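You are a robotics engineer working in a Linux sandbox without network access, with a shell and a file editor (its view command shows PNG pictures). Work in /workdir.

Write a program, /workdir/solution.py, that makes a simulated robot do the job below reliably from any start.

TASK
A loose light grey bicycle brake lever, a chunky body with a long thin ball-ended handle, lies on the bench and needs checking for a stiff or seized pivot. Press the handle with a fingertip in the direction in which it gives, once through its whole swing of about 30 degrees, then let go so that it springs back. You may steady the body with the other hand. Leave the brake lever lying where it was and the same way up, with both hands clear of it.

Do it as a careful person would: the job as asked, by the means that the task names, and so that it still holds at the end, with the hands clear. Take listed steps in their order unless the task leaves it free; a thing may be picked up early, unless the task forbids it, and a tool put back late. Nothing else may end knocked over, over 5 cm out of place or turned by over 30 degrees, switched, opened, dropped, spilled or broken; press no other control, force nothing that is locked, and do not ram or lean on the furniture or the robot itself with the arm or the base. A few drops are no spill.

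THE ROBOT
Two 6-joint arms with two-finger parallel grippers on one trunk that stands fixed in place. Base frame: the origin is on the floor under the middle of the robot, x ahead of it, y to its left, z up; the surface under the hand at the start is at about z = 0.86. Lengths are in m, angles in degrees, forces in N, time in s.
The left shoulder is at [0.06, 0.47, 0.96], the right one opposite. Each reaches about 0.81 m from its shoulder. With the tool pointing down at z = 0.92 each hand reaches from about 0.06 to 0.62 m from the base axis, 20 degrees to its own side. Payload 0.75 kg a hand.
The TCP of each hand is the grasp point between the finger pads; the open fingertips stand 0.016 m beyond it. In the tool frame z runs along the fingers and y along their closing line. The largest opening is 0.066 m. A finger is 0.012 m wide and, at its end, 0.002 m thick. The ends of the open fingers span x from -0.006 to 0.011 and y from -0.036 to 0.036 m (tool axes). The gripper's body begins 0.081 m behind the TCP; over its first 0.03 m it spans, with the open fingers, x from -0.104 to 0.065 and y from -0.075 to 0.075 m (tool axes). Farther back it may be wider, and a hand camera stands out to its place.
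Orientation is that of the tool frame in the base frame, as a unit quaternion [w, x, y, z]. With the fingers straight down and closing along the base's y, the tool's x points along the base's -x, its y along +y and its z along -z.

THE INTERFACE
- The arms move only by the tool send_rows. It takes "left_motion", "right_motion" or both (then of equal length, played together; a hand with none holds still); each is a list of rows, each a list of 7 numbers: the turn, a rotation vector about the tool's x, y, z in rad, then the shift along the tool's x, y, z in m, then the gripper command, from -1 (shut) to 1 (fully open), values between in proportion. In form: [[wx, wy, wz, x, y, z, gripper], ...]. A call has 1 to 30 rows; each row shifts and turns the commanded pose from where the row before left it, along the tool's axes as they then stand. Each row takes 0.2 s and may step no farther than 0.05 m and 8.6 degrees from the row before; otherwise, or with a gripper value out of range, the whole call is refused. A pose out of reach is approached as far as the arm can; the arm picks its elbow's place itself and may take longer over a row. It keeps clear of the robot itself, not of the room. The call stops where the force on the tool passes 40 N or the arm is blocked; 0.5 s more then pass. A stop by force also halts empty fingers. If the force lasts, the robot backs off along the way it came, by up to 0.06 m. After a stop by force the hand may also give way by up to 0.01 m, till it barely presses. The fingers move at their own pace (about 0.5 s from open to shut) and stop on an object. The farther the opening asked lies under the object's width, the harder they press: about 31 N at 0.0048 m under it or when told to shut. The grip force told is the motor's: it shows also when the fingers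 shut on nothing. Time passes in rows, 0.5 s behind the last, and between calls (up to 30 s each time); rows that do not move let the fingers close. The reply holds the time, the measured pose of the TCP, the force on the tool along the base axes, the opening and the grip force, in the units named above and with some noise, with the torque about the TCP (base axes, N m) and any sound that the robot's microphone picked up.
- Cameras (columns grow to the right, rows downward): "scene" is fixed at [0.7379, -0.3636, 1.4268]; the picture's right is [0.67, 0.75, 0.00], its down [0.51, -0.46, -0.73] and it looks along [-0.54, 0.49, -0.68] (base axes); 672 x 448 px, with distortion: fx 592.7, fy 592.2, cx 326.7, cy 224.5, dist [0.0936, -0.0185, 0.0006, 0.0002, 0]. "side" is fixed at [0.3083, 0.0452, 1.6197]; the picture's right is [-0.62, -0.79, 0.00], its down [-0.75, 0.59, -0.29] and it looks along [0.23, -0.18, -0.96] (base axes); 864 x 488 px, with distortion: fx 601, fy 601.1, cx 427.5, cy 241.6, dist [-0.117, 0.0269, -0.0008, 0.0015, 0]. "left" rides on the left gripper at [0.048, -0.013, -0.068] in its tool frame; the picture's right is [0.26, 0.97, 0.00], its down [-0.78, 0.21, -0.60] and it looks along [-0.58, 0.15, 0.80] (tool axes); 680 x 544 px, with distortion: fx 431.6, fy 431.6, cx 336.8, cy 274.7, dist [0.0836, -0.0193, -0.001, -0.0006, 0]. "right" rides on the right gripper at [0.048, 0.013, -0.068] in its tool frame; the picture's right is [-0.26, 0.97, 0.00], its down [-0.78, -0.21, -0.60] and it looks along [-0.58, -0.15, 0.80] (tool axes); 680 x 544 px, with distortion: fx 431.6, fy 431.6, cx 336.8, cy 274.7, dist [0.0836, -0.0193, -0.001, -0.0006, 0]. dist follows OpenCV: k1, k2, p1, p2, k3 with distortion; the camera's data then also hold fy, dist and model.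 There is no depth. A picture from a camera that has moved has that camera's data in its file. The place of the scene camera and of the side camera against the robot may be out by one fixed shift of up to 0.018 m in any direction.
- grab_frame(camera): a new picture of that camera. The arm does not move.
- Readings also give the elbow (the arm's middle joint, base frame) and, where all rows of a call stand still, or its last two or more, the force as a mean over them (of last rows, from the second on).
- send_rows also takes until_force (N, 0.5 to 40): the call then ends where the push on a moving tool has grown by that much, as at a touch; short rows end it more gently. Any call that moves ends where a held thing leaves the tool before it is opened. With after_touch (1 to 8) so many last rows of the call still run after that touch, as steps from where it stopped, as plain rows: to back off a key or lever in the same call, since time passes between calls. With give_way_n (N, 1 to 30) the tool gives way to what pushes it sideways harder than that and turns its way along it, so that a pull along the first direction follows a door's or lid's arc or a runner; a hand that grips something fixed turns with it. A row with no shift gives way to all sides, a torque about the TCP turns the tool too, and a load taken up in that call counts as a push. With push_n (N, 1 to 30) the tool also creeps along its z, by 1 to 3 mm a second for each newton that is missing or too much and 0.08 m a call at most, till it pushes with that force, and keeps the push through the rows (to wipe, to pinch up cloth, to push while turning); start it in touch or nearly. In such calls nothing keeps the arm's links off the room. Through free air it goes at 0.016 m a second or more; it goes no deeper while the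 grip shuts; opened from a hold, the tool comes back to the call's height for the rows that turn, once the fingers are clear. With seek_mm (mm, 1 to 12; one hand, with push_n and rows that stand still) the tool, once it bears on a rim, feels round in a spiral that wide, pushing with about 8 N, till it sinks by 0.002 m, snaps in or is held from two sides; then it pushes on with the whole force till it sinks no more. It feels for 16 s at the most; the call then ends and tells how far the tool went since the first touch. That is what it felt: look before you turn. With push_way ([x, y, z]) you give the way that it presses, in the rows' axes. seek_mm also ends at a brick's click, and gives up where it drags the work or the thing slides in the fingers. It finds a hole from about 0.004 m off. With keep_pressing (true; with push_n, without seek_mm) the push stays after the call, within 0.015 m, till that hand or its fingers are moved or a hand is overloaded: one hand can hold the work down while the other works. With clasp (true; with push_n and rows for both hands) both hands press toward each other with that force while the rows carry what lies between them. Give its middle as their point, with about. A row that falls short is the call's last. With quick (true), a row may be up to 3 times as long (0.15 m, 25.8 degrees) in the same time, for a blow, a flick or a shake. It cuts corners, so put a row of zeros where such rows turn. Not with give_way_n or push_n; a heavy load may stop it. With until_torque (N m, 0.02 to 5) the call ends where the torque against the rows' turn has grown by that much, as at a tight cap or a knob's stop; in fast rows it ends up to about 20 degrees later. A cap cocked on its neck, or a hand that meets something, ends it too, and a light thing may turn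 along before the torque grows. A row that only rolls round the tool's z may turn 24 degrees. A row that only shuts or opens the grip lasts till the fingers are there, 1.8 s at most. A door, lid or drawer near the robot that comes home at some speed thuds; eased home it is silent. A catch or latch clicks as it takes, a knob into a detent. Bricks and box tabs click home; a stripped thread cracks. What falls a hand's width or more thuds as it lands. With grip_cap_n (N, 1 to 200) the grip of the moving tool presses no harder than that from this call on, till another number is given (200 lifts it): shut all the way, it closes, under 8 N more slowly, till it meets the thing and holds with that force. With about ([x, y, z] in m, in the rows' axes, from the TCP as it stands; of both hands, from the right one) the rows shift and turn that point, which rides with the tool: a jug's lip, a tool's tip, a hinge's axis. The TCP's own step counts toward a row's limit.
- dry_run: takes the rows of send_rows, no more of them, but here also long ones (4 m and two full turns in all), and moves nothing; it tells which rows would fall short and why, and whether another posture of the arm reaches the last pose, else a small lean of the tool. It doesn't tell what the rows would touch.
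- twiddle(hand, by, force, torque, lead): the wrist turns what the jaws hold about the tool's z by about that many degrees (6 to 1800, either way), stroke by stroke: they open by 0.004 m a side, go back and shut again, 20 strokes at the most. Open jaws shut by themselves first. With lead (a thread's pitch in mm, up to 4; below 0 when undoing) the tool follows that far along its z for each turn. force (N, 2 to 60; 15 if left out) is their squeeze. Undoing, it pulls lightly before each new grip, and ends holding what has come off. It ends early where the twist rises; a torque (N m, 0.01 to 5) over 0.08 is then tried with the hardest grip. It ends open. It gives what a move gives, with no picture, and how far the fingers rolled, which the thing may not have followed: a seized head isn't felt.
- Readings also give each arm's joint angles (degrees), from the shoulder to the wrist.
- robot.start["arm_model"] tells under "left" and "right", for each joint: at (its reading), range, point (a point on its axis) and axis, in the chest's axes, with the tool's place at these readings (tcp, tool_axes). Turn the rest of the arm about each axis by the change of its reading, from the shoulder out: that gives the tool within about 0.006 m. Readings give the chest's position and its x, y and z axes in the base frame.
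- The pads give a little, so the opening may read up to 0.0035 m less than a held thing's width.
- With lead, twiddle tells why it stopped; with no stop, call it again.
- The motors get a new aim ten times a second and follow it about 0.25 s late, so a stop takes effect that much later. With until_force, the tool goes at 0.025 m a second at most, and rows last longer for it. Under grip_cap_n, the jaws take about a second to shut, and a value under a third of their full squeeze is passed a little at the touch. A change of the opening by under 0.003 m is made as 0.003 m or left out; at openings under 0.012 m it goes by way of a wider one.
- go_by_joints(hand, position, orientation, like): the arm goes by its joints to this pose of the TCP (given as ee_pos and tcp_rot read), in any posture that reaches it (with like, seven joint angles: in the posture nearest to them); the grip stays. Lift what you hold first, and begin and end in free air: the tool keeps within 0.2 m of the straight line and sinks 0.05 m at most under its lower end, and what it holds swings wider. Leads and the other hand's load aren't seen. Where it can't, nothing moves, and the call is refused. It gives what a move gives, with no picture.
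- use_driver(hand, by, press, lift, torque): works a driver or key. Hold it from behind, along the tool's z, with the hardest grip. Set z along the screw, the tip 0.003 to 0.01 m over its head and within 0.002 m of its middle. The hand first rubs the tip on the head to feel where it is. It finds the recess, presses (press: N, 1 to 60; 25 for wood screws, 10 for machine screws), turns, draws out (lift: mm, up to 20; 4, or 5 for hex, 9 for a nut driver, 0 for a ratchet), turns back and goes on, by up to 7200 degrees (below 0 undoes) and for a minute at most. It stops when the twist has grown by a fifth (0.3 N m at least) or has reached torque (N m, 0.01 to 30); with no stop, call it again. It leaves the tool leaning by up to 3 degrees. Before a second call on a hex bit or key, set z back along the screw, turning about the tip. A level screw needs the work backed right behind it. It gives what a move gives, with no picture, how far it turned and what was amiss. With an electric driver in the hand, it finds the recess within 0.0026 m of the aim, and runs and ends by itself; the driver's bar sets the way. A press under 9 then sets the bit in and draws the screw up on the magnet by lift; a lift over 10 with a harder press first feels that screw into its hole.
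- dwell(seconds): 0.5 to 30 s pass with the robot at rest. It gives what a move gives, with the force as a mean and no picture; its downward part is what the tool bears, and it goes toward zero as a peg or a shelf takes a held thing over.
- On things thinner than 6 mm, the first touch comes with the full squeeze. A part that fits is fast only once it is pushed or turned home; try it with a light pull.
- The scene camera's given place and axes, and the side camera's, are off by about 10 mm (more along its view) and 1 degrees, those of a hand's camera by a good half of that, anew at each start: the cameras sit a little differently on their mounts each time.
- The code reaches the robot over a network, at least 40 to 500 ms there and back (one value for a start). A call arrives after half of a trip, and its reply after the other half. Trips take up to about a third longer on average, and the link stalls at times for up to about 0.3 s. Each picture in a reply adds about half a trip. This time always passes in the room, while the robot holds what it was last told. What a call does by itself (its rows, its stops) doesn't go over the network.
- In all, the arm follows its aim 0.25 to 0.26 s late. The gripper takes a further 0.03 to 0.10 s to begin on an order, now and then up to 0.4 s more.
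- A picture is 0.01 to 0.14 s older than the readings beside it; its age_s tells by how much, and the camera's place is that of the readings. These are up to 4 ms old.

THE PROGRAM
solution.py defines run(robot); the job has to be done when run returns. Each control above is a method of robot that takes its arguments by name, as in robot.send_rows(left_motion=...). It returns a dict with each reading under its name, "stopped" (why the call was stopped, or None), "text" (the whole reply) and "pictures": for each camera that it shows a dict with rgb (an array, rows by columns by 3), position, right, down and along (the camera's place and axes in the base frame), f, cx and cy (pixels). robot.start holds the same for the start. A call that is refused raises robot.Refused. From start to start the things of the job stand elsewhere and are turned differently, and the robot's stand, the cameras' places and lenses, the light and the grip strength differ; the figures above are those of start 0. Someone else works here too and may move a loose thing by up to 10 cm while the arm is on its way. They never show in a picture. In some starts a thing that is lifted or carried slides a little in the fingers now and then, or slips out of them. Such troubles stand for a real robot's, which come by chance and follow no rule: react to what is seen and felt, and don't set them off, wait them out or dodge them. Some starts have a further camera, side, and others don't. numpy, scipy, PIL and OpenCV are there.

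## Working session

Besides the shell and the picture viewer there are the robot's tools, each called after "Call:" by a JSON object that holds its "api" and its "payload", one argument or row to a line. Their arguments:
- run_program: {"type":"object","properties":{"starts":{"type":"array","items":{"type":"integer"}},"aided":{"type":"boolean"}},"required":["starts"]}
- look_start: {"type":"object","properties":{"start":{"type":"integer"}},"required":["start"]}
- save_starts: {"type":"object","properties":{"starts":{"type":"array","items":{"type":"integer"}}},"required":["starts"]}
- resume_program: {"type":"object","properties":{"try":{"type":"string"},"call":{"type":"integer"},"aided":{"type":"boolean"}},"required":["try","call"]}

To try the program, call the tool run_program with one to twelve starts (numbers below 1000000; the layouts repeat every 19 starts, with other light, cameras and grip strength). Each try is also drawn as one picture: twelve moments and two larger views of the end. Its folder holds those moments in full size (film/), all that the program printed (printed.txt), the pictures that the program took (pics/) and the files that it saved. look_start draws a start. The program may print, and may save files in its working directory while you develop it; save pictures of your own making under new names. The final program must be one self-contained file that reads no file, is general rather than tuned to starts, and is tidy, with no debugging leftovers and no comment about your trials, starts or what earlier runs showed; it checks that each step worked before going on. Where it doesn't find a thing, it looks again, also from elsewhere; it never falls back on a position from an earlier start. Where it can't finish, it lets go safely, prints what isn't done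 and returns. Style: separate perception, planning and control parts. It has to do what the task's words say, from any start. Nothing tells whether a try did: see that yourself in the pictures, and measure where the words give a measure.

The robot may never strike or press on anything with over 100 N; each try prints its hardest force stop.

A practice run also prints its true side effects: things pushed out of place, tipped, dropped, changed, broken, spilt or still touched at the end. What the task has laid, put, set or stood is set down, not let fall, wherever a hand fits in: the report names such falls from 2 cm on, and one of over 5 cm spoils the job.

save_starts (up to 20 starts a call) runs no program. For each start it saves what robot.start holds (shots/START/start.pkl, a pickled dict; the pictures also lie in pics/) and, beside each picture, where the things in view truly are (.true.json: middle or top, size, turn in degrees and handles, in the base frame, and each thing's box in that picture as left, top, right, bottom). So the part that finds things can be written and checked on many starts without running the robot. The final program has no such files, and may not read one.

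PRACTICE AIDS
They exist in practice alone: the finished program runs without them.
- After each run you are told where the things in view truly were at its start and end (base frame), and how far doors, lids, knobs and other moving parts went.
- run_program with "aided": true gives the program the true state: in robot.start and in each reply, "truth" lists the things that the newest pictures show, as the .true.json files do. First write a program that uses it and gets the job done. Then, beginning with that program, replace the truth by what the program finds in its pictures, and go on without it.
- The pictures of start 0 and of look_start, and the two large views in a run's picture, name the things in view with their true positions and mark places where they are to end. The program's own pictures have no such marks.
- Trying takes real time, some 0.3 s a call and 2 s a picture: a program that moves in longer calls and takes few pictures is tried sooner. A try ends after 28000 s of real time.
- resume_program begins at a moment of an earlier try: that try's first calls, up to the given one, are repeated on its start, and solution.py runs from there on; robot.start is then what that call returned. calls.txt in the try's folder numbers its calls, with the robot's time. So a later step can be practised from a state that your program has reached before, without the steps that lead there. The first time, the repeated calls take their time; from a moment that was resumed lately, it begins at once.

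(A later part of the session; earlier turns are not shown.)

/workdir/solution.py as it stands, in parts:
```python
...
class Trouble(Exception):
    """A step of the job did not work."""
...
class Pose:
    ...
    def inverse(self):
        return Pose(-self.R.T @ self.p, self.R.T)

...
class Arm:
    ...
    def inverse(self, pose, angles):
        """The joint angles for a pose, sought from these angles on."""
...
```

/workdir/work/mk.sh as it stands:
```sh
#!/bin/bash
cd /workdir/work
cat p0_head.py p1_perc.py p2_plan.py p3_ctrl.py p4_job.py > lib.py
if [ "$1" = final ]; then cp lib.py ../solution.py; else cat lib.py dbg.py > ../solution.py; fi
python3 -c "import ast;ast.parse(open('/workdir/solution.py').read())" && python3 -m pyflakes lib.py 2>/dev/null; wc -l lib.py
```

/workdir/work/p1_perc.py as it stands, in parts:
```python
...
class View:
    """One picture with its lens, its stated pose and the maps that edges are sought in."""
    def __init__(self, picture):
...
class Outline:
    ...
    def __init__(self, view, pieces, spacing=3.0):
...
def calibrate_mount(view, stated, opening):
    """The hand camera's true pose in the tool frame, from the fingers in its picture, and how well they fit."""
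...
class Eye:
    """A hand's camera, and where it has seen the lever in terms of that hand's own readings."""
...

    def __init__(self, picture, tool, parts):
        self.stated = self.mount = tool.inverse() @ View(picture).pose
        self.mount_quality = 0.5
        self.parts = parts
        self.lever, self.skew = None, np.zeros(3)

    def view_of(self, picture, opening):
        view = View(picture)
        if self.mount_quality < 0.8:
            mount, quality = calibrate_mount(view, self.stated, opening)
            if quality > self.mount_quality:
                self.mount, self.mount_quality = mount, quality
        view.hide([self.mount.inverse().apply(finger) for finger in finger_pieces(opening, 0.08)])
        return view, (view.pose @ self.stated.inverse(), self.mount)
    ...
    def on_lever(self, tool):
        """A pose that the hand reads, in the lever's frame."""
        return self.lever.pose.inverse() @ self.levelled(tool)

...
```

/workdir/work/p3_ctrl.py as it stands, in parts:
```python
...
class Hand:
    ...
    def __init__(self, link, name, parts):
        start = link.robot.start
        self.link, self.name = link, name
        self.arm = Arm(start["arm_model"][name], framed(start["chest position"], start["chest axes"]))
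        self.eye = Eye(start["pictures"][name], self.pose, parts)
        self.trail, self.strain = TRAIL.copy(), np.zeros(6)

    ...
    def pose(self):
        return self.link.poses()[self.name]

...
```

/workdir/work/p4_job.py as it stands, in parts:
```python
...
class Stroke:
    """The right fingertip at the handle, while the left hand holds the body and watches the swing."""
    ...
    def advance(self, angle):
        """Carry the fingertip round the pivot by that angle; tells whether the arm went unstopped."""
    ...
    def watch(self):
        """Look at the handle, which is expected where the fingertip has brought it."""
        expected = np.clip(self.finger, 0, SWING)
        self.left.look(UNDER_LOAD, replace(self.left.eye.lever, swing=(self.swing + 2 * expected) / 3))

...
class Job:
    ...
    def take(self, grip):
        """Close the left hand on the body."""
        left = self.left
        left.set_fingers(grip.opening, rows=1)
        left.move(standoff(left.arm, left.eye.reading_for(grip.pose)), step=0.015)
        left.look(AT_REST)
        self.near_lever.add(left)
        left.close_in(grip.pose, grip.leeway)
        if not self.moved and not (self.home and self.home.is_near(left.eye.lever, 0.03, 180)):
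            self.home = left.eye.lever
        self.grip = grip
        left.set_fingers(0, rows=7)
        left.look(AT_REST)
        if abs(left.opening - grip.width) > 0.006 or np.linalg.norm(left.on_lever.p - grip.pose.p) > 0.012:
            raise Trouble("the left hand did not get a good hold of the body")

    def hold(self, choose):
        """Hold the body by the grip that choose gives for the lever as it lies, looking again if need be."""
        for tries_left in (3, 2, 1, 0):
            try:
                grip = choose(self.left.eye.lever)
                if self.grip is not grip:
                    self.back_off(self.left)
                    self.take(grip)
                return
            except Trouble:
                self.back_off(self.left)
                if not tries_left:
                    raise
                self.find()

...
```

View /workdir/work/z.png

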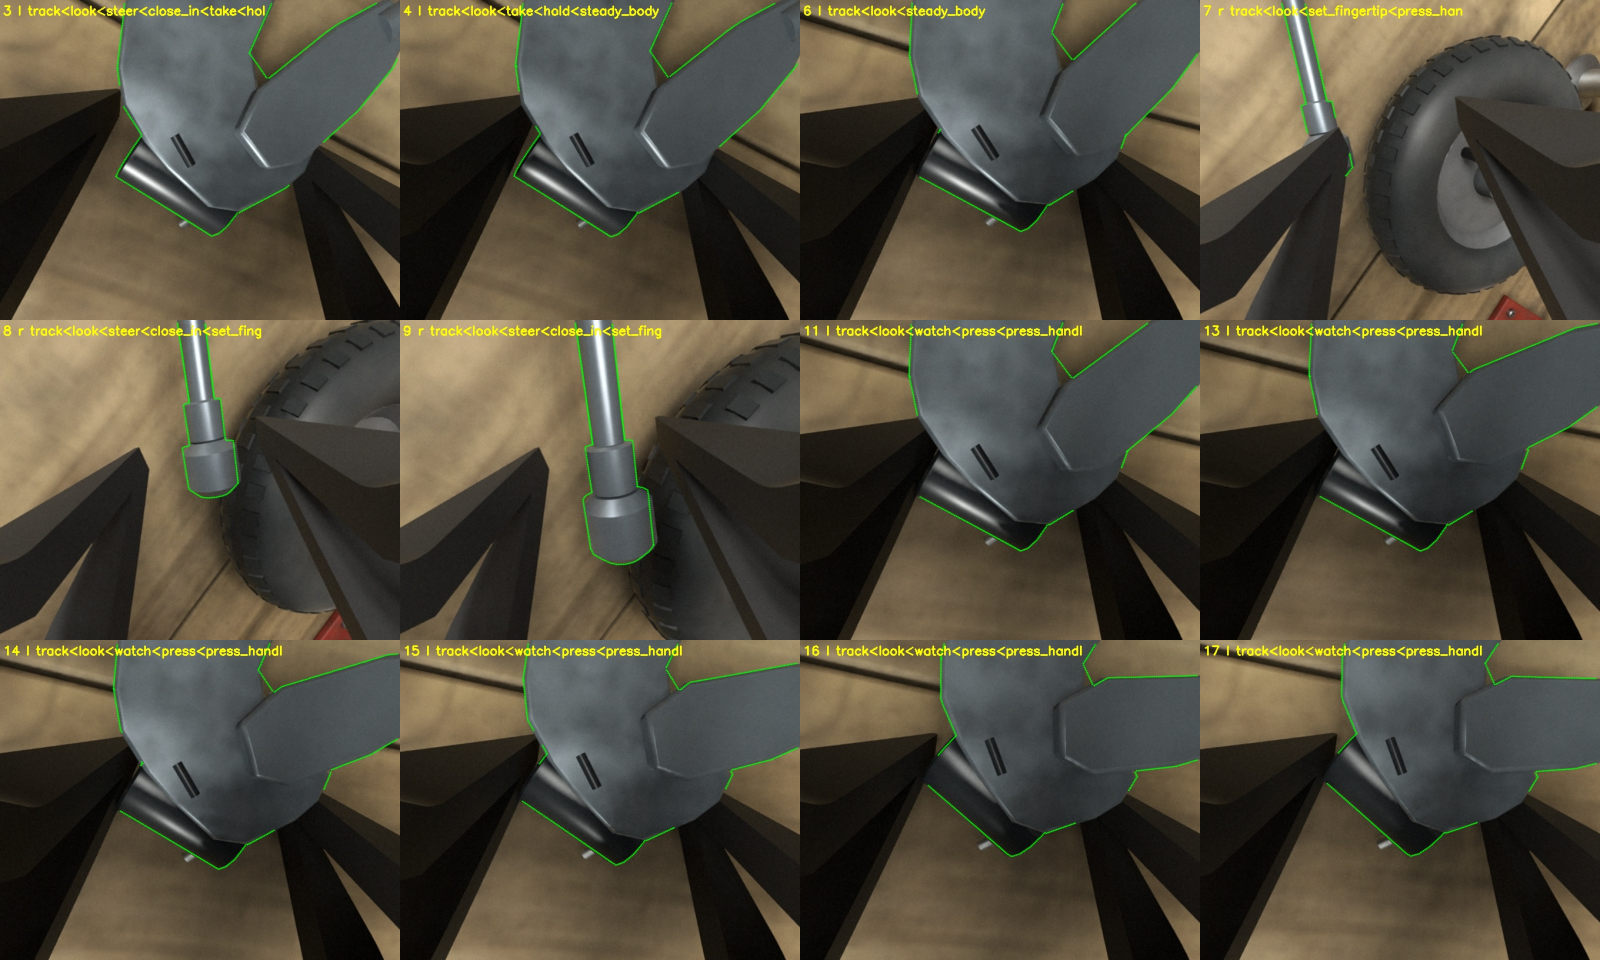

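```bash
cd /workdir/work
python3 - <<'E'
def sub(f,a,b):
    s=open(f).read(); assert a in s,(f,a); open(f,'w').write(s.replace(a,b))
sub('p1_perc.py','''    def __init__(self, picture, tool, parts):
        self.stated = self.mount = tool.inverse() @ View(picture).pose
        self.mount_quality = 0.5
        self.parts = parts
        self.lever, self.skew = None, np.zeros(3)

    def view_of(self, picture, opening):
        view = View(picture)
        if self.mount_quality < 0.8:
            mount, quality = calibrate_mount(view, self.stated, opening)
            if quality > self.mount_quality:
                self.mount, self.mount_quality = mount, quality
''','''    def __init__(self, picture, tool, opening, parts):
        view = View(picture)
        self.stated = self.mount = tool.inverse() @ view.pose
        self.mount_quality = 0.5
        self.calibrate(view, opening)
        self.parts = parts
        self.lever, self.skew = None, np.zeros(3)

    def calibrate(self, view, opening):
        """Find out how the camera sits, unless an earlier picture has shown that well."""
        if self.mount_quality < 0.85:
            mount, quality = calibrate_mount(view, self.stated, opening)
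            if quality > self.mount_quality:
                self.mount, self.mount_quality = mount, quality

    def view_of(self, picture, opening):
        view = View(picture)
        self.calibrate(view, opening)
''')
sub('p3_ctrl.py','Eye(start["pictures"][name], self.pose, parts)','Eye(start["pictures"][name], self.pose, self.opening, parts)')
sub('p4_job.py','''                grip = choose(self.left.eye.lever)
                if self.grip is not grip:
''','''                grip = choose(self.left.eye.lever)
                if self.grip is not grip or not self.holds():
''')
sub('p4_job.py','''        if abs(left.opening - grip.width) > 0.006 or np.linalg.norm(left.on_lever.p - grip.pose.p) > 0.012:
            raise Trouble("the left hand did not get a good hold of the body")
''','''        if not self.holds():
            raise Trouble("the left hand did not get a good hold of the body")

    def holds(self):
        return (abs(self.left.opening - self.grip.width) < 0.006
                and np.linalg.norm(self.left.on_lever.p - self.grip.pose.p) < 0.012)
''')
E
cat > exp_half.py <<'E'
STEADYING_FORCE=1.5
def _press(self):
    for _ in range(4):
        self.advance(6.5-min(self.finger,0)); self.watch()
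        r=self.left.link.reply; print('swing %.1f'%self.swing,r['left_moment'],r['left_width'],r['left_finger_force'])
        if self.swing>14: break
Stroke.press=_press
E
./mk.sh; cat exp_half.py >> ../solution.py
```

```text
1079 lib.py
```

Call:
{"api": "run_program", "payload": {
  "starts": [0,1,2,5,8,16],
  "aided": true
}}

```text
start 0: the program ran to its end; ended at 92 s after 71 calls; force stops 0; side effects: none; picture: runs/012_start0/film.png
truly, at the start (base frame, m): brake lever arm middle [0.549, -0.058, 0.903], turned to -0.0 degrees (shut 0.0, open 30.0); brake lever middle [0.48, 0.0, 0.882], turned -90.0 degrees; sanding block middle [0.64, -0.28, 0.875], turned -170.0 degrees; spanner middle [0.63, 0.17, 0.864], turned -96.0 degrees; right bench drawer middle [0.524, -0.3, 0.723], slid to 0.0 (shut 0.0, open 0.34); scooter wheel middle [0.71, -0.05, 0.885], turned -180.0 degrees
truly, at the end (base frame, m): brake lever arm middle [0.548, -0.06, 0.903], turned to -0.0 degrees (shut 0.0, open 30.0); brake lever middle [0.478, -0.002, 0.882], turned -90.0 degrees; sanding block middle [0.64, -0.28, 0.875], turned -170.0 degrees; spanner middle [0.63, 0.17, 0.864], turned -96.0 degrees; right bench drawer middle [0.524, -0.3, 0.723], slid to 0.0 (shut 0.0, open 0.34); short mudguard middle [0.44, -0.6, 0.886], turned -92.0 degrees; cross screwdriver middle [0.61, 0.41, 0.875], turned -85.0 degrees; nut middle [0.69, 0.27, 0.864], turned -140.0 degrees; nut middle [0.69, 0.305, 0.864], turned -160.0 degrees; hex key middle [0.71, 0.21, 0.862], turned -110.0 degrees; nut middle [0.69, 0.34, 0.864], turned -180.0 degrees
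truly, parts that move: brake lever arm turns from 0 (shut) to 30 (open) degrees: -0 at the start, -0 to 15.4 on the way, -0 at the end; right bench drawer slides from 0 (shut) to 340 (open) mm: 0 at the start, 0 to 0 on the way, 0 at the end
swing 3.9 [0.28, 0.18, -0.32] 0.0545 28.3
swing 7.7 [0.29, 0.13, -0.58] 0.0545 27.8
swing 11.6 [0.21, 0.04, -0.74] 0.0545 28.5
swing 15.2 [0.33, 0.11, -0.87] 0.0548 28.6
The handle gave 15 degrees.
The handle sprang back.

start 1: the program ran to its end; ended at 72 s after 47 calls; force stops 0; side effects: none; picture: runs/012_start1/film.png
truly, at the start (base frame, m): brake lever arm middle [0.449, -0.008, 0.903], turned to -0.0 degrees (shut 0.0, open 30.0); brake lever middle [0.38, 0.05, 0.882], turned -90.0 degrees; spanner middle [0.53, 0.22, 0.864], turned -96.0 degrees; sanding block middle [0.54, -0.23, 0.875], turned -170.0 degrees; scooter wheel middle [0.61, 0.0, 0.885], turned -180.0 degrees; hex key middle [0.61, 0.26, 0.862], turned -110.0 degrees; right bench drawer middle [0.424, -0.25, 0.723], slid to 0.0 (shut 0.0, open 0.34); hub nut middle [0.67, 0.145, 0.944], turned 180.0 degrees; wheel hub middle [0.67, 0.145, 0.909], turned 180.0 degrees; nut middle [0.59, 0.32, 0.864], turned -140.0 degrees; nut middle [0.59, 0.355, 0.864], turned -160.0 degrees; sponge middle [0.68, -0.24, 0.876]; nut middle [0.59, 0.39, 0.864], turned -180.0 degrees; cross screwdriver middle [0.51, 0.46, 0.875], turned -85.0 degrees; grease tin middle [0.67, 0.36, 0.874], turned -180.0 degrees; short mudguard middle [0.34, -0.55, 0.886], turned -92.0 degrees
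truly, at the end (base frame, m): brake lever arm middle [0.452, -0.006, 0.903], turned to -0.0 degrees (shut 0.0, open 30.0); brake lever middle [0.382, 0.051, 0.882], turned -89.0 degrees; sanding block middle [0.54, -0.23, 0.875], turned -170.0 degrees; spanner middle [0.53, 0.22, 0.864], turned -96.0 degrees; short mudguard middle [0.34, -0.55, 0.886], turned -92.0 degrees; hex key middle [0.61, 0.26, 0.862], turned -110.0 degrees; nut middle [0.59, 0.32, 0.864], turned -140.0 degrees; right bench drawer middle [0.424, -0.25, 0.723], slid to 0.0 (shut 0.0, open 0.34); cross screwdriver middle [0.51, 0.46, 0.875], turned -85.0 degrees; nut middle [0.59, 0.355, 0.864], turned -160.0 degrees; nut middle [0.59, 0.39, 0.864], turned -180.0 degrees; hub nut middle [0.67, 0.145, 0.944], turned 180.0 degrees; sponge middle [0.68, -0.24, 0.876]; wheel hub middle [0.67, 0.145, 0.909], turned 180.0 degrees; grease tin middle [0.67, 0.36, 0.874], turned -180.0 degrees; scooter wheel middle [0.61, 0.0, 0.885], turned 180.0 degrees
truly, parts that move: brake lever arm turns from 0 (shut) to 30 (open) degrees: -0 at the start, -0 to 14.9 on the way, -0 at the end; right bench drawer slides from 0 (shut) to 340 (open) mm: 0 at the start, 0 to 0 on the way, 0 at the end; gauge needle turns from 0 (shut) to 240 (open) degrees: -0 at the start, -0 to -0 on the way, -0 at the end
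swing 6.2 [0.27, -0.03, -0.38] 0.0514 27.4
swing 10.7 [0.27, -0.02, -0.62] 0.0514 28.3
swing 14.4 [0.49, 0.02, -0.68] 0.0514 27.6
The handle gave 14 degrees.
The handle sprang back.

start 2: the program ran to its end; ended at 69 s after 49 calls; force stops 0; side effects: none; picture: runs/012_start2/film.png
truly, at the start (base frame, m): brake lever arm middle [0.549, -0.009, 0.903], turned to -0.0 degrees (shut 0.0, open 30.0); brake lever middle [0.48, 0.05, 0.882], turned -90.0 degrees; spanner middle [0.63, 0.22, 0.864], turned -96.0 degrees; sanding block middle [0.64, -0.23, 0.875], turned -170.0 degrees; scooter wheel middle [0.71, 0.0, 0.885], turned 180.0 degrees; hex key middle [0.71, 0.26, 0.862], turned -110.0 degrees; hub nut middle [0.77, 0.145, 0.944], turned 180.0 degrees; nut middle [0.69, 0.32, 0.864], turned -140.0 degrees
truly, at the end (base frame, m): brake lever arm middle [0.546, -0.011, 0.903], turned to -0.0 degrees (shut 0.0, open 30.0); brake lever middle [0.477, 0.048, 0.882], turned -91.0 degrees; short mudguard middle [0.44, -0.55, 0.886], turned -92.0 degrees; sanding block middle [0.64, -0.23, 0.875], turned -170.0 degrees; spanner middle [0.63, 0.22, 0.864], turned -96.0 degrees; cross screwdriver middle [0.61, 0.46, 0.875], turned -85.0 degrees; hex key middle [0.71, 0.26, 0.862], turned -110.0 degrees; nut middle [0.69, 0.32, 0.864], turned -140.0 degrees; nut middle [0.69, 0.355, 0.864], turned -160.0 degrees; nut middle [0.69, 0.39, 0.864], turned 180.0 degrees
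truly, parts that move: brake lever arm turns from 0 (shut) to 30 (open) degrees: -0 at the start, -0 to 14.6 on the way, -0 at the end; gauge needle turns from 0 (shut) to 240 (open) degrees: -0 at the start, -0 to -0 on the way, -0 at the end; bleed button slides from 0 (shut) to 4 (open) mm: -0 at the start, -0 to -0 on the way, -0 at the end; right bench drawer slides from 0 (shut) to 340 (open) mm: 0 at the start, 0 to 0 on the way, 0 at the end
swing 3.6 [-0.04, 0.02, -0.51] 0.0536 21.6
swing 7.2 [0.01, 0.04, -0.59] 0.0536 21.9
swing 9.5 [-0.3, -0.27, -1.1] 0.0536 21.2
swing 15.0 [-0.34, -0.21, -1.25] 0.054 21.5
The handle gave 15 degrees.
The handle sprang back.

start 5: the program ran to its end; ended at 74 s after 47 calls; force stops 0; side effects: none; picture: runs/012_start5/film.png
truly, at the start (base frame, m): brake lever arm middle [0.599, 0.092, 0.903], turned to -0.0 degrees (shut 0.0, open 30.0); brake lever middle [0.53, 0.15, 0.882], turned -90.0 degrees; sanding block middle [0.69, -0.13, 0.875], turned -170.0 degrees; right bench drawer middle [0.574, -0.15, 0.723], slid to 0.0 (shut 0.0, open 0.34); spanner middle [0.68, 0.32, 0.864], turned -96.0 degrees; short mudguard middle [0.49, -0.45, 0.886], turned -92.0 degrees
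truly, at the end (base frame, m): brake lever arm middle [0.597, 0.089, 0.903], turned to -0.0 degrees (shut 0.0, open 30.0); brake lever middle [0.529, 0.148, 0.882], turned -90.0 degrees; short mudguard middle [0.49, -0.45, 0.886], turned -92.0 degrees; spanner middle [0.68, 0.32, 0.864], turned -96.0 degrees; sanding block middle [0.69, -0.13, 0.875], turned -170.0 degrees; right bench drawer middle [0.574, -0.15, 0.723], slid to 0.0 (shut 0.0, open 0.34)
truly, parts that move: brake lever arm turns from 0 (shut) to 30 (open) degrees: -0 at the start, -0 to 16 on the way, -0 at the end; right bench drawer slides from 0 (shut) to 340 (open) mm: 0 at the start, 0 to 0 on the way, 0 at the end; gauge needle turns from 0 (shut) to 240 (open) degrees: -0 at the start, -0 to -0 on the way, -0 at the end
swing 2.6 [0.18, 0.07, -0.37] 0.0541 31.5
swing 7.0 [0.25, -0.22, -0.57] 0.0539 32.0
swing 11.6 [0.28, -0.14, -0.74] 0.0539 31.3
swing 16.2 [0.24, -0.13, -0.92] 0.0539 31.1
The handle gave 16 degrees.
The handle sprang back.

start 8: the program ran to its end; ended at 72 s after 48 calls; force stops 0; side effects: none; picture: runs/012_start8/film.png
truly, at the start (base frame, m): brake lever arm middle [0.599, 0.041, 0.903], turned to -0.0 degrees (shut 0.0, open 30.0); brake lever middle [0.53, 0.1, 0.882], turned -90.0 degrees; spanner middle [0.68, 0.27, 0.864], turned -96.0 degrees; sanding block middle [0.69, -0.18, 0.875], turned -170.0 degrees; right bench drawer middle [0.574, -0.2, 0.723], slid to 0.0 (shut 0.0, open 0.34); hex key middle [0.76, 0.31, 0.862], turned -110.0 degrees
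truly, at the end (base frame, m): brake lever arm middle [0.597, 0.04, 0.903], turned to -0.0 degrees (shut 0.0, open 30.0); brake lever middle [0.528, 0.098, 0.882], turned -90.0 degrees; short mudguard middle [0.49, -0.5, 0.886], turned -92.0 degrees; sanding block middle [0.69, -0.18, 0.875], turned -170.0 degrees; right bench drawer middle [0.574, -0.2, 0.723], slid to 0.0 (shut 0.0, open 0.34); spanner middle [0.68, 0.27, 0.864], turned -96.0 degrees
truly, parts that move: brake lever arm turns from 0 (shut) to 30 (open) degrees: -0 at the start, -0 to 15.5 on the way, -0 at the end; right bench drawer slides from 0 (shut) to 340 (open) mm: 0 at the start, 0 to 0 on the way, 0 at the end
swing 1.8 [-0.32, -0.17, -0.51] 0.0528 21.9
swing 6.2 [-0.35, -0.14, -0.64] 0.0528 21.3
swing 11.9 [-0.27, -0.22, -0.85] 0.0526 21.2
swing 15.8 [-0.26, -0.28, -1.05] 0.0528 21.2
The handle gave 16 degrees.
The handle sprang back.

start 16: the program ran to its end; ended at 117 s after 69 calls; force stops 0; side effects: none; picture: runs/012_start16/film.png
truly, at the start (base frame, m): brake lever arm middle [0.599, -0.059, 0.903], turned to -0.0 degrees (shut 0.0, open 30.0); brake lever middle [0.53, 0.0, 0.882], turned -90.0 degrees; spanner middle [0.68, 0.17, 0.864], turned -96.0 degrees; sanding block middle [0.69, -0.28, 0.875], turned -170.0 degrees; right bench drawer middle [0.574, -0.3, 0.723], slid to 0.0 (shut 0.0, open 0.34); short mudguard middle [0.49, -0.6, 0.886], turned -92.0 degrees
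truly, at the end (base frame, m): brake lever arm middle [0.599, -0.059, 0.903], turned to -0.0 degrees (shut 0.0, open 30.0); brake lever middle [0.53, 0.0, 0.882], turned -90.0 degrees; sanding block middle [0.69, -0.28, 0.875], turned -170.0 degrees; short mudguard middle [0.49, -0.6, 0.886], turned -92.0 degrees; right bench drawer middle [0.574, -0.3, 0.723], slid to 0.0 (shut 0.0, open 0.34); spanner middle [0.68, 0.17, 0.864], turned -96.0 degrees; cross screwdriver middle [0.66, 0.41, 0.875], turned -85.0 degrees
truly, parts that move: brake lever arm turns from 0 (shut) to 30 (open) degrees: -0 at the start, -0 to 11.4 on the way, -0 at the end; right bench drawer slides from 0 (shut) to 340 (open) mm: 0 at the start, 0 to 0 on the way, 0 at the end
swing 1.5 [-0.2, -0.25, -0.59] 0.0546 20.9
swing 6.2 [-0.08, -0.21, -0.86] 0.0546 19.6
swing 10.6 [0.0, -0.11, -0.88] 0.0546 21.2
swing 11.5 [0.02, -0.03, -0.87] 0.0552 21.7
The handle gave 12 degrees.
The handle sprang back.
```

```bash
cd /workdir/work; for s in 16 2; do echo == $s; cat ../runs/012_start$s/log.txt | sed -e 's/<steady_body//; s/<press_handle//; s/  */ /g' | cut -c1-200; done
```

```text
== 16
t5 r travel err [-1.5 -1.1 4.1] 1.1 play [ 0.1 0.8 -0.2 -0. 0.1 -0.6] wd 0.369 F [13. 7. 4.] ff 0.0 w 66.0 
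overview (array([529.5, -9.4, 860. ]), np.float64(-1.4)) (-0.0, [0.53, 0.0, 0.882], -90.0, 0)
t15 l travel<find err [-0.7 1.8 -4.2] 0.7 play [ 0.2 -0.6 -0.2 0.3 0.6 0.2] wd 0.548 F [-6. 6. 2.] ff 0.0 w 66.0 
 look0 l x4 [528.5 -30.2 862.1] yaw -0.4 sw 0.0 skew [1.4 1.4] q 0.91 0.90 n328 mq 0.98 tip [-23.6 46.4 117.7] T (-0.0, [0.53, 0.0, 0.882], -90.0, 0)
work [-30. 10. 0.] -24.0
t20 l move<take<hold err [-0.5 -1.2 -0. ] 0.3 play [-0.1 -0.7 0.6 0.2 -0.2 0.2] wd 0.550 F [-12. 18. -2.] ff 0.0 w 60.1 
 look1 l x1 [528.5 -33.3 863.2] yaw -0.5 sw 0.0 skew [-0.3 0.9] q 0.93 1.00 n196 mq 0.98 tip [-55.9 30.7 70.9] T (-0.0, [0.53, 0.0, 0.882], -90.0, 0)
t23 l move<steer<close_in<take<hold<stea err [ 0.7 -2.2 1. ] 0.5 play [-0. -0.5 0.1 0.4 0.2 -0. ] wd 0.559 F [-12. 20. -2.] ff 0.0 w 60.1 
 look2 l x1 [527.6 -32. 864.3] yaw 0.3 sw 0.0 skew [-1.3 2.5] q 0.88 1.00 n190 mq 0.98 tip [-47.2 18.7 31.8] T (-0.0, [0.53, 0.0, 0.882], -90.0, 0)
t25 l move<steer<close_in<take<hold<stea err [-1. 1.2 -0.3] 0.2 play [ 0.2 -0.7 0.6 0.4 0.2 0. ] wd 0.563 F [-13. 19. 1.] ff 0.0 w 60.1 
 look3 l x1 [527.9 -31.7 863.2] yaw 0.3 sw 0.0 skew [-0. 2.7] q 0.88 1.00 n244 mq 0.98 tip [-34.7 20.1 9.6] T (-0.0, [0.53, 0.0, 0.882], -90.0, 0)
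 fingers l 37.5 23.8 
 look4 l x1 [528.4 -32. 861.7] yaw 1.1 sw 0.0 skew [-0.3 3.7] q 0.88 1.00 n195 mq 0.98 tip [-34.2 20.3 11. ] T (-0.0, [0.53, -0.001, 0.882], -90.0, 0)
t32 l slide err [-0.6 2.5 -0.4] 0.7 play [ 0.2 1.6 -0.2 -0.6 0.5 1.1] wd 0.504 F [ 12. -17. -2.] ff 1.5 w 37.5 
 look5 l x1 [497.8 -17.3 862.6] yaw -24.4 sw 0.0 skew [0.1 4.3] q 0.93 1.00 n205 mq 0.98 tip [-33.9 20.2 11. ] T (-0.0, [0.51, 0.013, 0.883], -115.0, 1)
 fingers l 59.5 0.2 
t38 l back_out<back_off<hold err [-0.6 -0.8 3.8] 0.4 play [-0.1 1.5 0.5 -0. 0.1 0. ] wd 0.503 F [ 0. 0. -9.] ff 0.0 w 59.5 
t41 l move<take<hold err [ 1. 0.1 -0.4] 0.6 play [-0.2 -0.7 0.8 -0. -0.3 -0.1] wd 0.545 F [-11. 18. -2.] ff 0.0 w 65.4 
 look6 l x1 [496.7 -17.5 859.4] yaw -25.2 sw 0.0 skew [0.2 2.8] q 0.88 0.95 n391 mq 0.98 tip [-25.9 14. 75.6] T (-0.0, [0.51, 0.014, 0.882], -115.0, 0)
t43 l move<steer<close_in<take<hold<stea err [-0.4 2.2 -3.9] 0.7 play [ 0.2 -0.5 -0.4 -0.4 0.5 0.1] wd 0.537 F [-0. -1. 6.] ff 0.0 w 65.4 
 look7 l x1 [497.9 -17.2 862.3] yaw -25.2 sw 0.0 skew [0.3 2.6] q 0.88 1.00 n317 mq 0.98 tip [-28.5 15.4 26.3] T (-0.0, [0.51, 0.014, 0.882], -115.0, 0)
t46 l move<steer<close_in<take<hold<stea err [ 0.6 -0.4 2.6] 0.2 play [ 0.1 1.8 0.1 0. 0.4 -0. ] wd 0.540 F [ 3. -4. -6.] ff 0.0 w 65.4 
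 look8 l x1 [498. -16.4 862.6] yaw -25.8 sw 0.0 skew [1.8 1.2] q 0.89 0.99 n362 mq 0.98 tip [-25.1 12.9 38.7] T (-0.0, [0.51, 0.014, 0.882], -115.0, 0)
t48 l move<steer<close_in<take<hold<stea err [-1.4 0.6 -0.6] 0.2 play [ 0.1 -0.7 0.5 0.2 0.4 -0.1] wd 0.542 F [-13. 16. 2.] ff 0.0 w 65.4 
 look9 l x1 [498.5 -16.5 862.6] yaw -25.1 sw -0.0 skew [1.3 2.4] q 0.89 1.00 n361 mq 0.98 tip [-13.3 16.9 9.2] T (-0.0, [0.51, 0.014, 0.882], -115.0, 0)
 fingers l 56.1 24.5 
 look10 l x1 [499.5 -17.8 863.5] yaw -25.0 sw -0.0 skew [0.1 2.3] q 0.85 0.98 n339 mq 0.98 tip [-13.4 16.7 8.6] T (-0.0, [0.51, 0.013, 0.882], -115.0, 0)
t53 l move err [0.3 0. 2.2] 0.6 play [ 0.3 -1. -0. -0.3 0.1 0.7] wd 0.541 F [ 6. -12. 12.] ff 1.5 w 55.8 
 look11 l x1 [499.7 -17.9 863.2] yaw -25.2 sw -0.0 skew [-0.2 2.2] q 0.83 0.99 n335 mq 0.98 tip [-13.2 16.6 8.4] T (-0.0, [0.511, 0.013, 0.882], -115.0, 0)
t58 r travel<set_fingertip err [ 1.9 1.5 -1.5] 0.1 play [-0.1 -0. -0.3 -0.3 0.6 0.4] wd 0.549 F [-23. -12. -5.] ff 0.0 w 41.8 
 look12 r x9 [498.9 -3.9 854.8] yaw -24.2 sw -0.0 skew [2.5 2. ] q 0.00 0.89 n153 mq 1.00 tip [110.4 -80.6 100.3] T (-0.0, [0.511, 0.013, 0.882], -115.0, 0)
t61 r move<steer<close_in<set_fingertip< err [ 0.1 -0.6 -2.4] 0.5 play [-0.1 -0.5 -0.5 0.1 0.3 -0.1] wd 0.542 F [5. 1. 6.] ff 0.0 w 41.8 
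 look13 r x1 [500.3 -2.2 856.1] yaw -24.9 sw -0.0 skew [3.3 2.6] q 0.00 0.85 n206 mq 1.00 tip [105.3 -70.1 49.4] T (-0.0, [0.511, 0.013, 0.882], -115.0, 0)
t64 r move<steer<close_in<set_fingertip< err [0.9 1. 0.5] 0.1 play [-0.1 -0.2 -0. 0.1 0.5 -0.1] wd 0.550 F [-20. -13. -1.] ff 0.0 w 41.8 
 look14 r x1 [500. -2.9 856.5] yaw -24.5 sw -0.0 skew [2.7 2. ] q 0.00 0.82 n277 mq 1.00 tip [105.9 -53.3 29.3] T (-0.0, [0.511, 0.013, 0.882], -115.0, 0)
 look15 l x1 [499.4 -17.7 862.8] yaw -25.4 sw -0.8 skew [0.4 2.6] q 0.85 0.99 n340 mq 0.98 tip [-13.2 16.7 8.7] T (-0.0, [0.511, 0.013, 0.882], -115.0, 0)
t68 r advance err [ 3.1 1.1 -1. ] 0.3 play [-0.1 2.4 -1.4 -0.2 0.6 0.2] wd 0.516 F [25. 14. -2.] ff 0.0 w 42.5 oF [-6. 8. 7.] [-0.2, -0.25, -0.59] 0.0546 
 look16 l x1 [497.7 -19. 863.2] yaw -28.7 sw 1.5 skew [-1.1 4.4] q 0.89 0.99 n332 mq 0.98 tip [-14. 15.6 8. ] T (1.9, [0.51, 0.011, 0.883], -119.0, 3)
 finger 0.8 swing 1.5 force 1.6
t70 r advance err [ 1.2 -0. -1.3] 0.5 play [-0.2 2.1 -0.8 -0. 0.7 -0.5] wd 0.503 F [24. 15. -2.] ff 1.6 w 42.8 oF [-5. 6. 7.] [-0.08, -0.21, -0.86] 0.0546 
 look17 l x1 [497.1 -19.7 863.6] yaw -29.4 sw 6.2 skew [-1.8 4.6] q 0.87 0.98 n332 mq 0.98 tip [-14. 15.5 7.7] T (6.5, [0.51, 0.01, 0.884], -119.0, 3)
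 finger 5.7 swing 6.2 force 2.0
t73 r advance err [ 0.5 -0.6 -1. ] 0.4 play [-0.3 1.9 -0.4 0.3 0.4 -0.8] wd 0.488 F [24. 16. -3.] ff 2.0 w 43.1 oF [-5. 4. 8.] [0.0, -0.11, -0.88] 0.0546 
 look18 l x1 [494.4 -22. 864. ] yaw -30.5 sw 10.6 skew [-2.3 4.5] q 0.83 1.00 n316 mq 0.98 tip [-14. 15.5 7.2] T (10.5, [0.507, 0.008, 0.884], -120.0, 3)
 finger 9.5 swing 10.6 force 2.1
t76 r advance err [1.3 0.2 0.9] 0.5 play [-0.1 1.9 -0.7 -0.3 0.5 -0.2] wd 0.476 F [22. 15. -3.] ff 2.1 w 43.1 oF [-5. 1. 7.] [0.02, -0.03, -0.87] 0.0552 
 look19 l x1 [489.4 -24.8 863.9] yaw -33.5 sw 11.5 skew [-1.5 3.6] q 0.82 1.00 n308 mq 0.98 tip [-13.1 16.8 6.4] T (11.4, [0.503, 0.004, 0.883], -123.0, 2)
 finger 10.0 swing 11.5 force 2.8
t78 r advance<let_go err [-1.1 0.1 -0.4] 0.6 play [ 0.3 -0.4 0.4 -0.1 -0.3 0.4] wd 0.513 F [-20. -11. 0.] ff 0.0 w 41.8 oF [-4. 0. 7.] [0.1, -0.02, -0.09] 0.0546 
 look20 l x1 [489.5 -23. 863. ] yaw -31.4 sw -0.5 skew [0.4 2.4] q 0.86 0.99 n332 mq 0.98 tip [-11.7 17.4 6.4] T (-0.0, [0.503, 0.006, 0.882], -121.0, 0)
 finger -3.1 swing -0.5 force 0.0
t81 r back_out<back_off err [ 0. -0.4 -5.1] 0.5 play [ 0.2 2.2 0.1 -0. -0.1 -0. ] wd 0.517 F [ 0. 0. -10.] ff 0.0 w 41.8 
 look21 l x1 [490.3 -22.5 863.4] yaw -31.5 sw -0.3 skew [1. 3.2] q 0.82 0.96 n313 mq 0.98 tip [-11.9 17.5 5.7] T (-0.0, [0.503, 0.007, 0.883], -121.0, 1)
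t86 r travel<withdraw<put_back err [-0.7 0.6 5.5] 1.3 play [ 0.3 0.8 -0.3 0. -0.6 0. ] wd 0.370 F [13. 8. 3.] ff 0.0 w 41.8 
 fingers l 65.7 0.1 
t91 l back_out<back_off<hold<put_back err [-0.2 -1.6 2.8] 0.4 play [-0.1 1.6 0.3 0.2 0.3 -0.2] wd 0.543 F [ 0. -0. -8.] ff 0.0 w 65.7 
t94 l move<take<hold<put_back err [-0.5 1.3 2.6] 0.4 play [ 0.1 1.3 -0.1 0.3 0.4 0.1] wd 0.489 F [ 12. -16. -1.] ff 0.0 w 59.8 
 look22 l x1 [488.4 -22.3 862.2] yaw -31.6 sw -0.3 skew [0.4 2.9] q 0.94 1.00 n228 mq 0.98 tip [-49.7 22.7 74.9] T (-0.0, [0.504, 0.007, 0.882], -121.0, 0)
t97 l move<steer<close_in<take<hold<put_ err [ 0.1 2. -0.6] 0.4 play [-0. -0.9 -0.1 0.4 0.4 -0.3] wd 0.481 F [ 1. -2. 6.] ff 0.0 w 59.8 
 look23 l x1 [489. -22.6 865.3] yaw -30.9 sw -0.3 skew [-1.9 4.3] q 0.91 0.75 n189 mq 0.98 tip [-50.1 23.4 28.2] T (-0.0, [0.504, 0.007, 0.882], -121.0, 0)
t99 l move<steer<close_in<take<hold<put_ err [-1.2 -0.6 -0.5] 0.4 play [-0. -1. 1. -0.1 -0.3 0.3] wd 0.495 F [-10. 15. 1.] ff 0.0 w 59.8 
 look24 l x1 [489.2 -22.1 863.8] yaw -30.9 sw -0.3 skew [-1. 3.5] q 0.93 1.00 n259 mq 0.98 tip [-33.7 17.7 9.6] T (-0.0, [0.504, 0.007, 0.882], -121.0, 0)
 fingers l 37.5 24.2 
 look25 l x1 [489.3 -23.7 863.3] yaw -29.5 sw -0.3 skew [-0.7 4. ] q 0.94 1.00 n208 mq 0.98 tip [-33.5 19.7 10.7] T (-0.0, [0.503, 0.006, 0.882], -120.0, 1)
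t107 l slide<put_back err [-0.5 -0. -1.2] 0.3 play [ 0. -0.8 0.8 0.1 -0. 0. ] wd 0.561 F [-12. 20. 2.] ff 1.5 w 37.5 
 look26 l x1 [527.3 -32.1 860.9] yaw 0.3 sw 0.0 skew [-0.6 4.2] q 0.90 1.00 n200 mq 0.98 tip [-33.6 20. 11.4] T (-0.0, [0.53, 0.0, 0.882], -90.0, 0)
 fingers l 60.5 0.1 
t112 l back_out<back_off<put_back err [1. 1.1 2.9] 0.5 play [-0.1 1.6 -0.2 0.1 0.1 0.1] wd 0.548 F [ 14. -20. -2.] ff 0.0 w 60.5 
 look27 l x1 [526.8 -35.3 862.1] yaw -0.4 sw 0.0 skew [-1.6 2.1] q 0.92 1.00 n189 mq 0.98 tip [-59.4 37.6 72.7] T (-0.0, [0.53, 0.0, 0.882], -90.0, 0)
t117 l travel<withdraw err [-1.1 2.1 8.5] 1.5 play [ 0.3 0.2 0.2 -0.2 -0.4 0.3] wd 0.369 F [ 7. -10. 3.] ff 0.0 w 60.5 
== 2
t3 r travel err [-1.3 0. 4.7] 1.2 play [-0. 0.9 -0.3 0.6 0.1 -0.5] wd 0.370 F [10. 6. 4.] ff 0.0 w 65.9 
overview (array([488.7, 15.1, 860. ]), np.float64(1.1)) (-0.0, [0.48, 0.05, 0.882], -90.0, 0)
t13 l travel<find err [ 0.4 -2. 3.4] 0.9 play [-0.1 -0.8 0.5 0. -0.2 0.4] wd 0.537 F [-5. 6. 3.] ff 0.0 w 65.9 
 look0 l x4 [487.2 35.2 851.4] yaw 3.2 sw -0.0 skew [-1. -1.5] q 0.94 0.98 n308 mq 1.00 tip [ -0.6 -22.2 136.9] T (-0.0, [0.48, 0.05, 0.882], -90.0, 0)
work [-20. -10. 0.] -24.0
t17 l move<take<hold err [-1.4 -0.2 0.2] 0.4 play [ 0. -1. 1.2 -0.5 -0.5 0.3] wd 0.548 F [-13. 23. -3.] ff 0.0 w 65.9 
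 look1 l x1 [487.8 38.4 858.6] yaw 3.5 sw -0.0 skew [-0.8 0.2] q 0.86 0.90 n240 mq 1.00 tip [-36.5 19.9 66.5] T (-0.0, [0.48, 0.05, 0.882], -90.0, 0)
t19 l move<steer<close_in<take<hold<stea err [ 0.7 1.1 -0.5] 0.2 play [ 0.1 -0.7 -0.4 0.1 0.4 0.1] wd 0.547 F [ 2. -5. 5.] ff 0.0 w 65.9 
 look2 l x1 [487.9 37.8 859.9] yaw 3.4 sw -0.0 skew [-1.1 0.6] q 0.91 0.98 n273 mq 1.00 tip [-26.7 15.6 31.5] T (-0.0, [0.48, 0.05, 0.882], -90.0, 0)
t20 l move<steer<close_in<take<hold<stea err [-0.2 -0.8 -0.2] 0.4 play [ 0.1 -0.6 0.3 0.5 0.4 -0.2] wd 0.548 F [-15. 20. 1.] ff 0.0 w 65.9 
 look3 l x1 [488.5 37. 860.1] yaw 3.4 sw -0.0 skew [-0.5 -0.1] q 0.85 0.99 n301 mq 1.00 tip [-13.4 17.4 9.5] T (-0.0, [0.48, 0.05, 0.882], -90.0, 0)
 fingers l 55.9 26.9 
 look4 l x1 [489. 36.7 860.4] yaw 3.3 sw -0.0 skew [-0.7 -0.4] q 0.81 0.97 n278 mq 1.00 tip [-13.3 16.9 9.3] T (-0.0, [0.481, 0.049, 0.882], -90.0, 0)
t26 l slide err [ 0.8 1.9 -2. ] 0.5 play [-0.2 1.9 -0.4 0.5 0.3 -0.2] wd 0.504 F [ 12. -19. -3.] ff 1.5 w 55.5 
 look5 l x1 [468.5 27. 858. ] yaw -20.8 sw -0.0 skew [-1.5 -0.2] q 0.74 0.98 n262 mq 1.00 tip [-13.8 16.6 9.1] T (-0.0, [0.467, 0.04, 0.882], -114.0, 0)
t28 l move err [ 1. -0.2 3.1] 0.9 play [-0.1 -1. -0.1 -0.5 -0. 0.6] wd 0.503 F [ 6. -11. 14.] ff 1.5 w 55.5 
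 look6 l x1 [469.5 26.6 858.3] yaw -21.1 sw -0.0 skew [-1.7 0.2] q 0.69 0.96 n251 mq 1.00 tip [-13.8 16.6 9. ] T (-0.0, [0.468, 0.039, 0.882], -114.0, 0)
t32 r travel<set_fingertip err [ 2.4 1. -2.5] 0.2 play [-0.2 -0. -0.1 -0.1 0.3 0.4] wd 0.549 F [-19. -13. -2.] ff 0.0 w 42.2 
 look7 r x9 [470.1 24.3 867.9] yaw -28.6 sw -0.0 skew [-2.5 -1.8] q 0.00 0.88 n166 mq 0.75 tip [109.2 -58.7 79.5] T (-0.0, [0.468, 0.039, 0.882], -115.0, 0)
t35 r move<steer<close_in<set_fingertip< err [-0.1 -0.6 -2.9] 0.3 play [-0.3 2. -0.5 0.2 0.5 -0.6] wd 0.523 F [20. 12. -0.] ff 0.0 w 42.2 
 look8 r x1 [473.9 22. 868.2] yaw -29.7 sw -0.0 skew [-3.1 -1.7] q 0.00 0.88 n227 mq 0.75 tip [100.9 -66.4 49.2] T (-0.0, [0.468, 0.039, 0.882], -115.0, 0)
t37 r move<steer<close_in<set_fingertip< err [-0.1 1.9 -1.9] 0.2 play [-0.1 -0.4 0.5 0.1 -0. -0.4] wd 0.528 F [-13. -11. 1.] ff 0.0 w 42.2 
 look9 r x1 [473.2 21.3 867.1] yaw -29.6 sw -0.0 skew [-3.7 -2.3] q 0.00 0.82 n287 mq 0.75 tip [104.6 -51.2 27.4] T (-0.0, [0.468, 0.039, 0.882], -115.0, 0)
 look10 l x1 [469. 26.4 857.9] yaw -21.4 sw -0.8 skew [-1.2 0.5] q 0.65 0.94 n240 mq 1.00 tip [-13.7 16.6 9.1] T (-0.0, [0.468, 0.039, 0.882], -115.0, 0)
t40 r advance err [ 1.6 -2.4 1.4] 0.3 play [-0.4 1.9 -0.5 0.3 0.2 -0.4] wd 0.495 F [21. 13. -3.] ff 0.0 w 42.5 oF [-0. -1. 9.] [-0.04, 0.02, -0.51] 0.0536 
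 look11 l x1 [467.8 24.9 857.9] yaw -22.4 sw 3.6 skew [-1.7 2.3] q 0.70 0.99 n220 mq 1.00 tip [-14.7 16.2 8.3] T (3.5, [0.467, 0.037, 0.883], -117.0, 2)
 finger 4.4 swing 3.6 force 0.5
t42 r advance err [ 2.7 -2.9 1.9] 0.3 play [-0.5 2. -0.7 0.6 0.3 -0.7] wd 0.483 F [20. 13. -2.] ff 0.5 w 42.9 oF [-1. -1. 10.] [0.01, 0.04, -0.59] 0.0536 
 look12 l x1 [466.3 23.5 857.9] yaw -23.1 sw 7.2 skew [-1.9 2.1] q 0.74 0.99 n227 mq 1.00 tip [-14.6 16.2 8.3] T (7.0, [0.466, 0.036, 0.883], -117.0, 2)
 finger 8.5 swing 7.2 force 1.6
t44 r advance err [ 1.6 -4.4 1.9] 0.6 play [-0.5 1.6 -0.2 0.2 0.2 -0.2] wd 0.471 F [20. 12. -2.] ff 1.6 w 42.9 oF [-6. 5. 6.] [-0.3, -0.27, -1.1] 0.0536 
 look13 l x1 [461.7 20.2 858.1] yaw -24.6 sw 9.5 skew [-1.9 2. ] q 0.72 1.00 n221 mq 1.00 tip [-14.5 16.4 7.7] T (9.3, [0.462, 0.032, 0.883], -119.0, 2)
 finger 10.9 swing 9.5 force 2.2
t46 r advance err [ 0.6 -4. 1. ] 0.5 play [-0.5 1.7 -0.1 0.6 0.1 -0.6] wd 0.460 F [21. 13. -2.] ff 2.2 w 42.9 oF [-5. 5. 7.] [-0.34, -0.21, -1.25] 0.054 
 look14 l x1 [460.9 19.4 858.2] yaw -25.1 sw 15.0 skew [-2.2 2.5] q 0.74 1.00 n225 mq 1.00 tip [-14.5 16.4 7.6] T (14.5, [0.461, 0.032, 0.883], -119.0, 3)
 finger 16.4 swing 15.0 force 2.4
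t48 r advance<let_go err [0.8 0.7 1.7] 0.4 play [ 0.2 -0.5 0.5 0.5 -0.2 -0.2] wd 0.495 F [-15. -9. 0.] ff 0.0 w 42.2 oF [-6. 2. 6.] [0.03, -0.12, -0.27] 0.0536 
 look15 l x1 [461. 20.3 857.4] yaw -23.3 sw 0.3 skew [-0.3 1.3] q 0.71 1.00 n225 mq 1.00 tip [-14. 17. 7.] T (-0.0, [0.46, 0.033, 0.882], -118.0, 0)
 finger -0.2 swing 0.3 force 0.0
t50 r advance<let_go err [ 1.4 -0.4 1. ] 0.4 play [ 0.1 -0.4 0.2 -0.1 0.1 0.2] wd 0.513 F [-16. -10. -2.] ff 0.0 w 42.2 oF [-5. 2. 6.] [-0.02, -0.16, -0.27] 0.0536 
 look16 l x1 [461.4 20.4 857.6] yaw -23.0 sw 0.2 skew [0.1 1.5] q 0.73 1.00 n227 mq 1.00 tip [-14. 17. 7.1] T (-0.0, [0.461, 0.033, 0.882], -117.0, 1)
 finger -5.9 swing 0.2 force 0.0
t52 r back_out<back_off err [ 1.3 -1.2 2. ] 0.3 play [-0. 2.1 0.1 0.3 0.5 -0.2] wd 0.519 F [-1. 0. -9.] ff 0.0 w 42.2 
 look17 l x1 [461.4 20.6 857.8] yaw -23.1 sw 0.1 skew [0.2 1. ] q 0.73 1.00 n227 mq 1.00 tip [-13.9 17. 7.1] T (-0.0, [0.461, 0.033, 0.882], -117.0, 1)
t56 r travel<withdraw<put_back err [-1.1 -1.8 5.3] 1.2 play [-0.3 0.9 -0.1 1. -0.3 -0.5] wd 0.370 F [12. 7. 2.] ff 0.0 w 42.2 
t60 l slide<put_back err [-3.7 -2. -0.7] 0.6 play [ 0.2 -0.7 0.7 -0. -0.1 -0. ] wd 0.547 F [-13. 20. 2.] ff 1.5 w 53.6 
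 look18 l x1 [484.1 35.2 860.3] yaw 2.3 sw 0.0 skew [-0.2 -0.2] q 0.84 1.00 n249 mq 1.00 tip [-13.5 16.7 6.3] T (-0.0, [0.476, 0.048, 0.882], -91.0, 0)
t61 l slide<put_back err [-2.7 -2. -0.2] 0.7 play [ 0.3 -0.7 0.5 0.1 -0.1 -0.3] wd 0.550 F [-16. 20. 4.] ff 1.5 w 53.6 
 look19 l x1 [485.7 34.9 860.3] yaw 2.8 sw 0.0 skew [-0.3 -0.3] q 0.83 1.00 n244 mq 1.00 tip [-13.5 16.7 6.3] T (-0.0, [0.477, 0.048, 0.882], -91.0, 0)
 fingers l 65.9 0.4 
t65 l back_out<back_off<put_back err [-0.3 -0.2 -0.9] 0.2 play [-0.1 1.7 -0.1 -0.3 -0.3 0.5] wd 0.548 F [ 13. -20. -2.] ff 0.0 w 65.5 
 look20 l x1 [483.9 36. 858.9] yaw 3.1 sw 0.0 skew [-1.1 1.2] q 0.92 1.00 n291 mq 1.00 tip [-34.1 21.5 67.9] T (-0.0, [0.477, 0.048, 0.882], -91.0, 0)
t69 l travel<withdraw err [-0.6 0.6 7.6] 1.2 play [ 0.2 0.7 -0.6 -0.2 0.5 0.4] wd 0.371 F [ 6. -12. 5.] ff 0.0 w 65.5 
```

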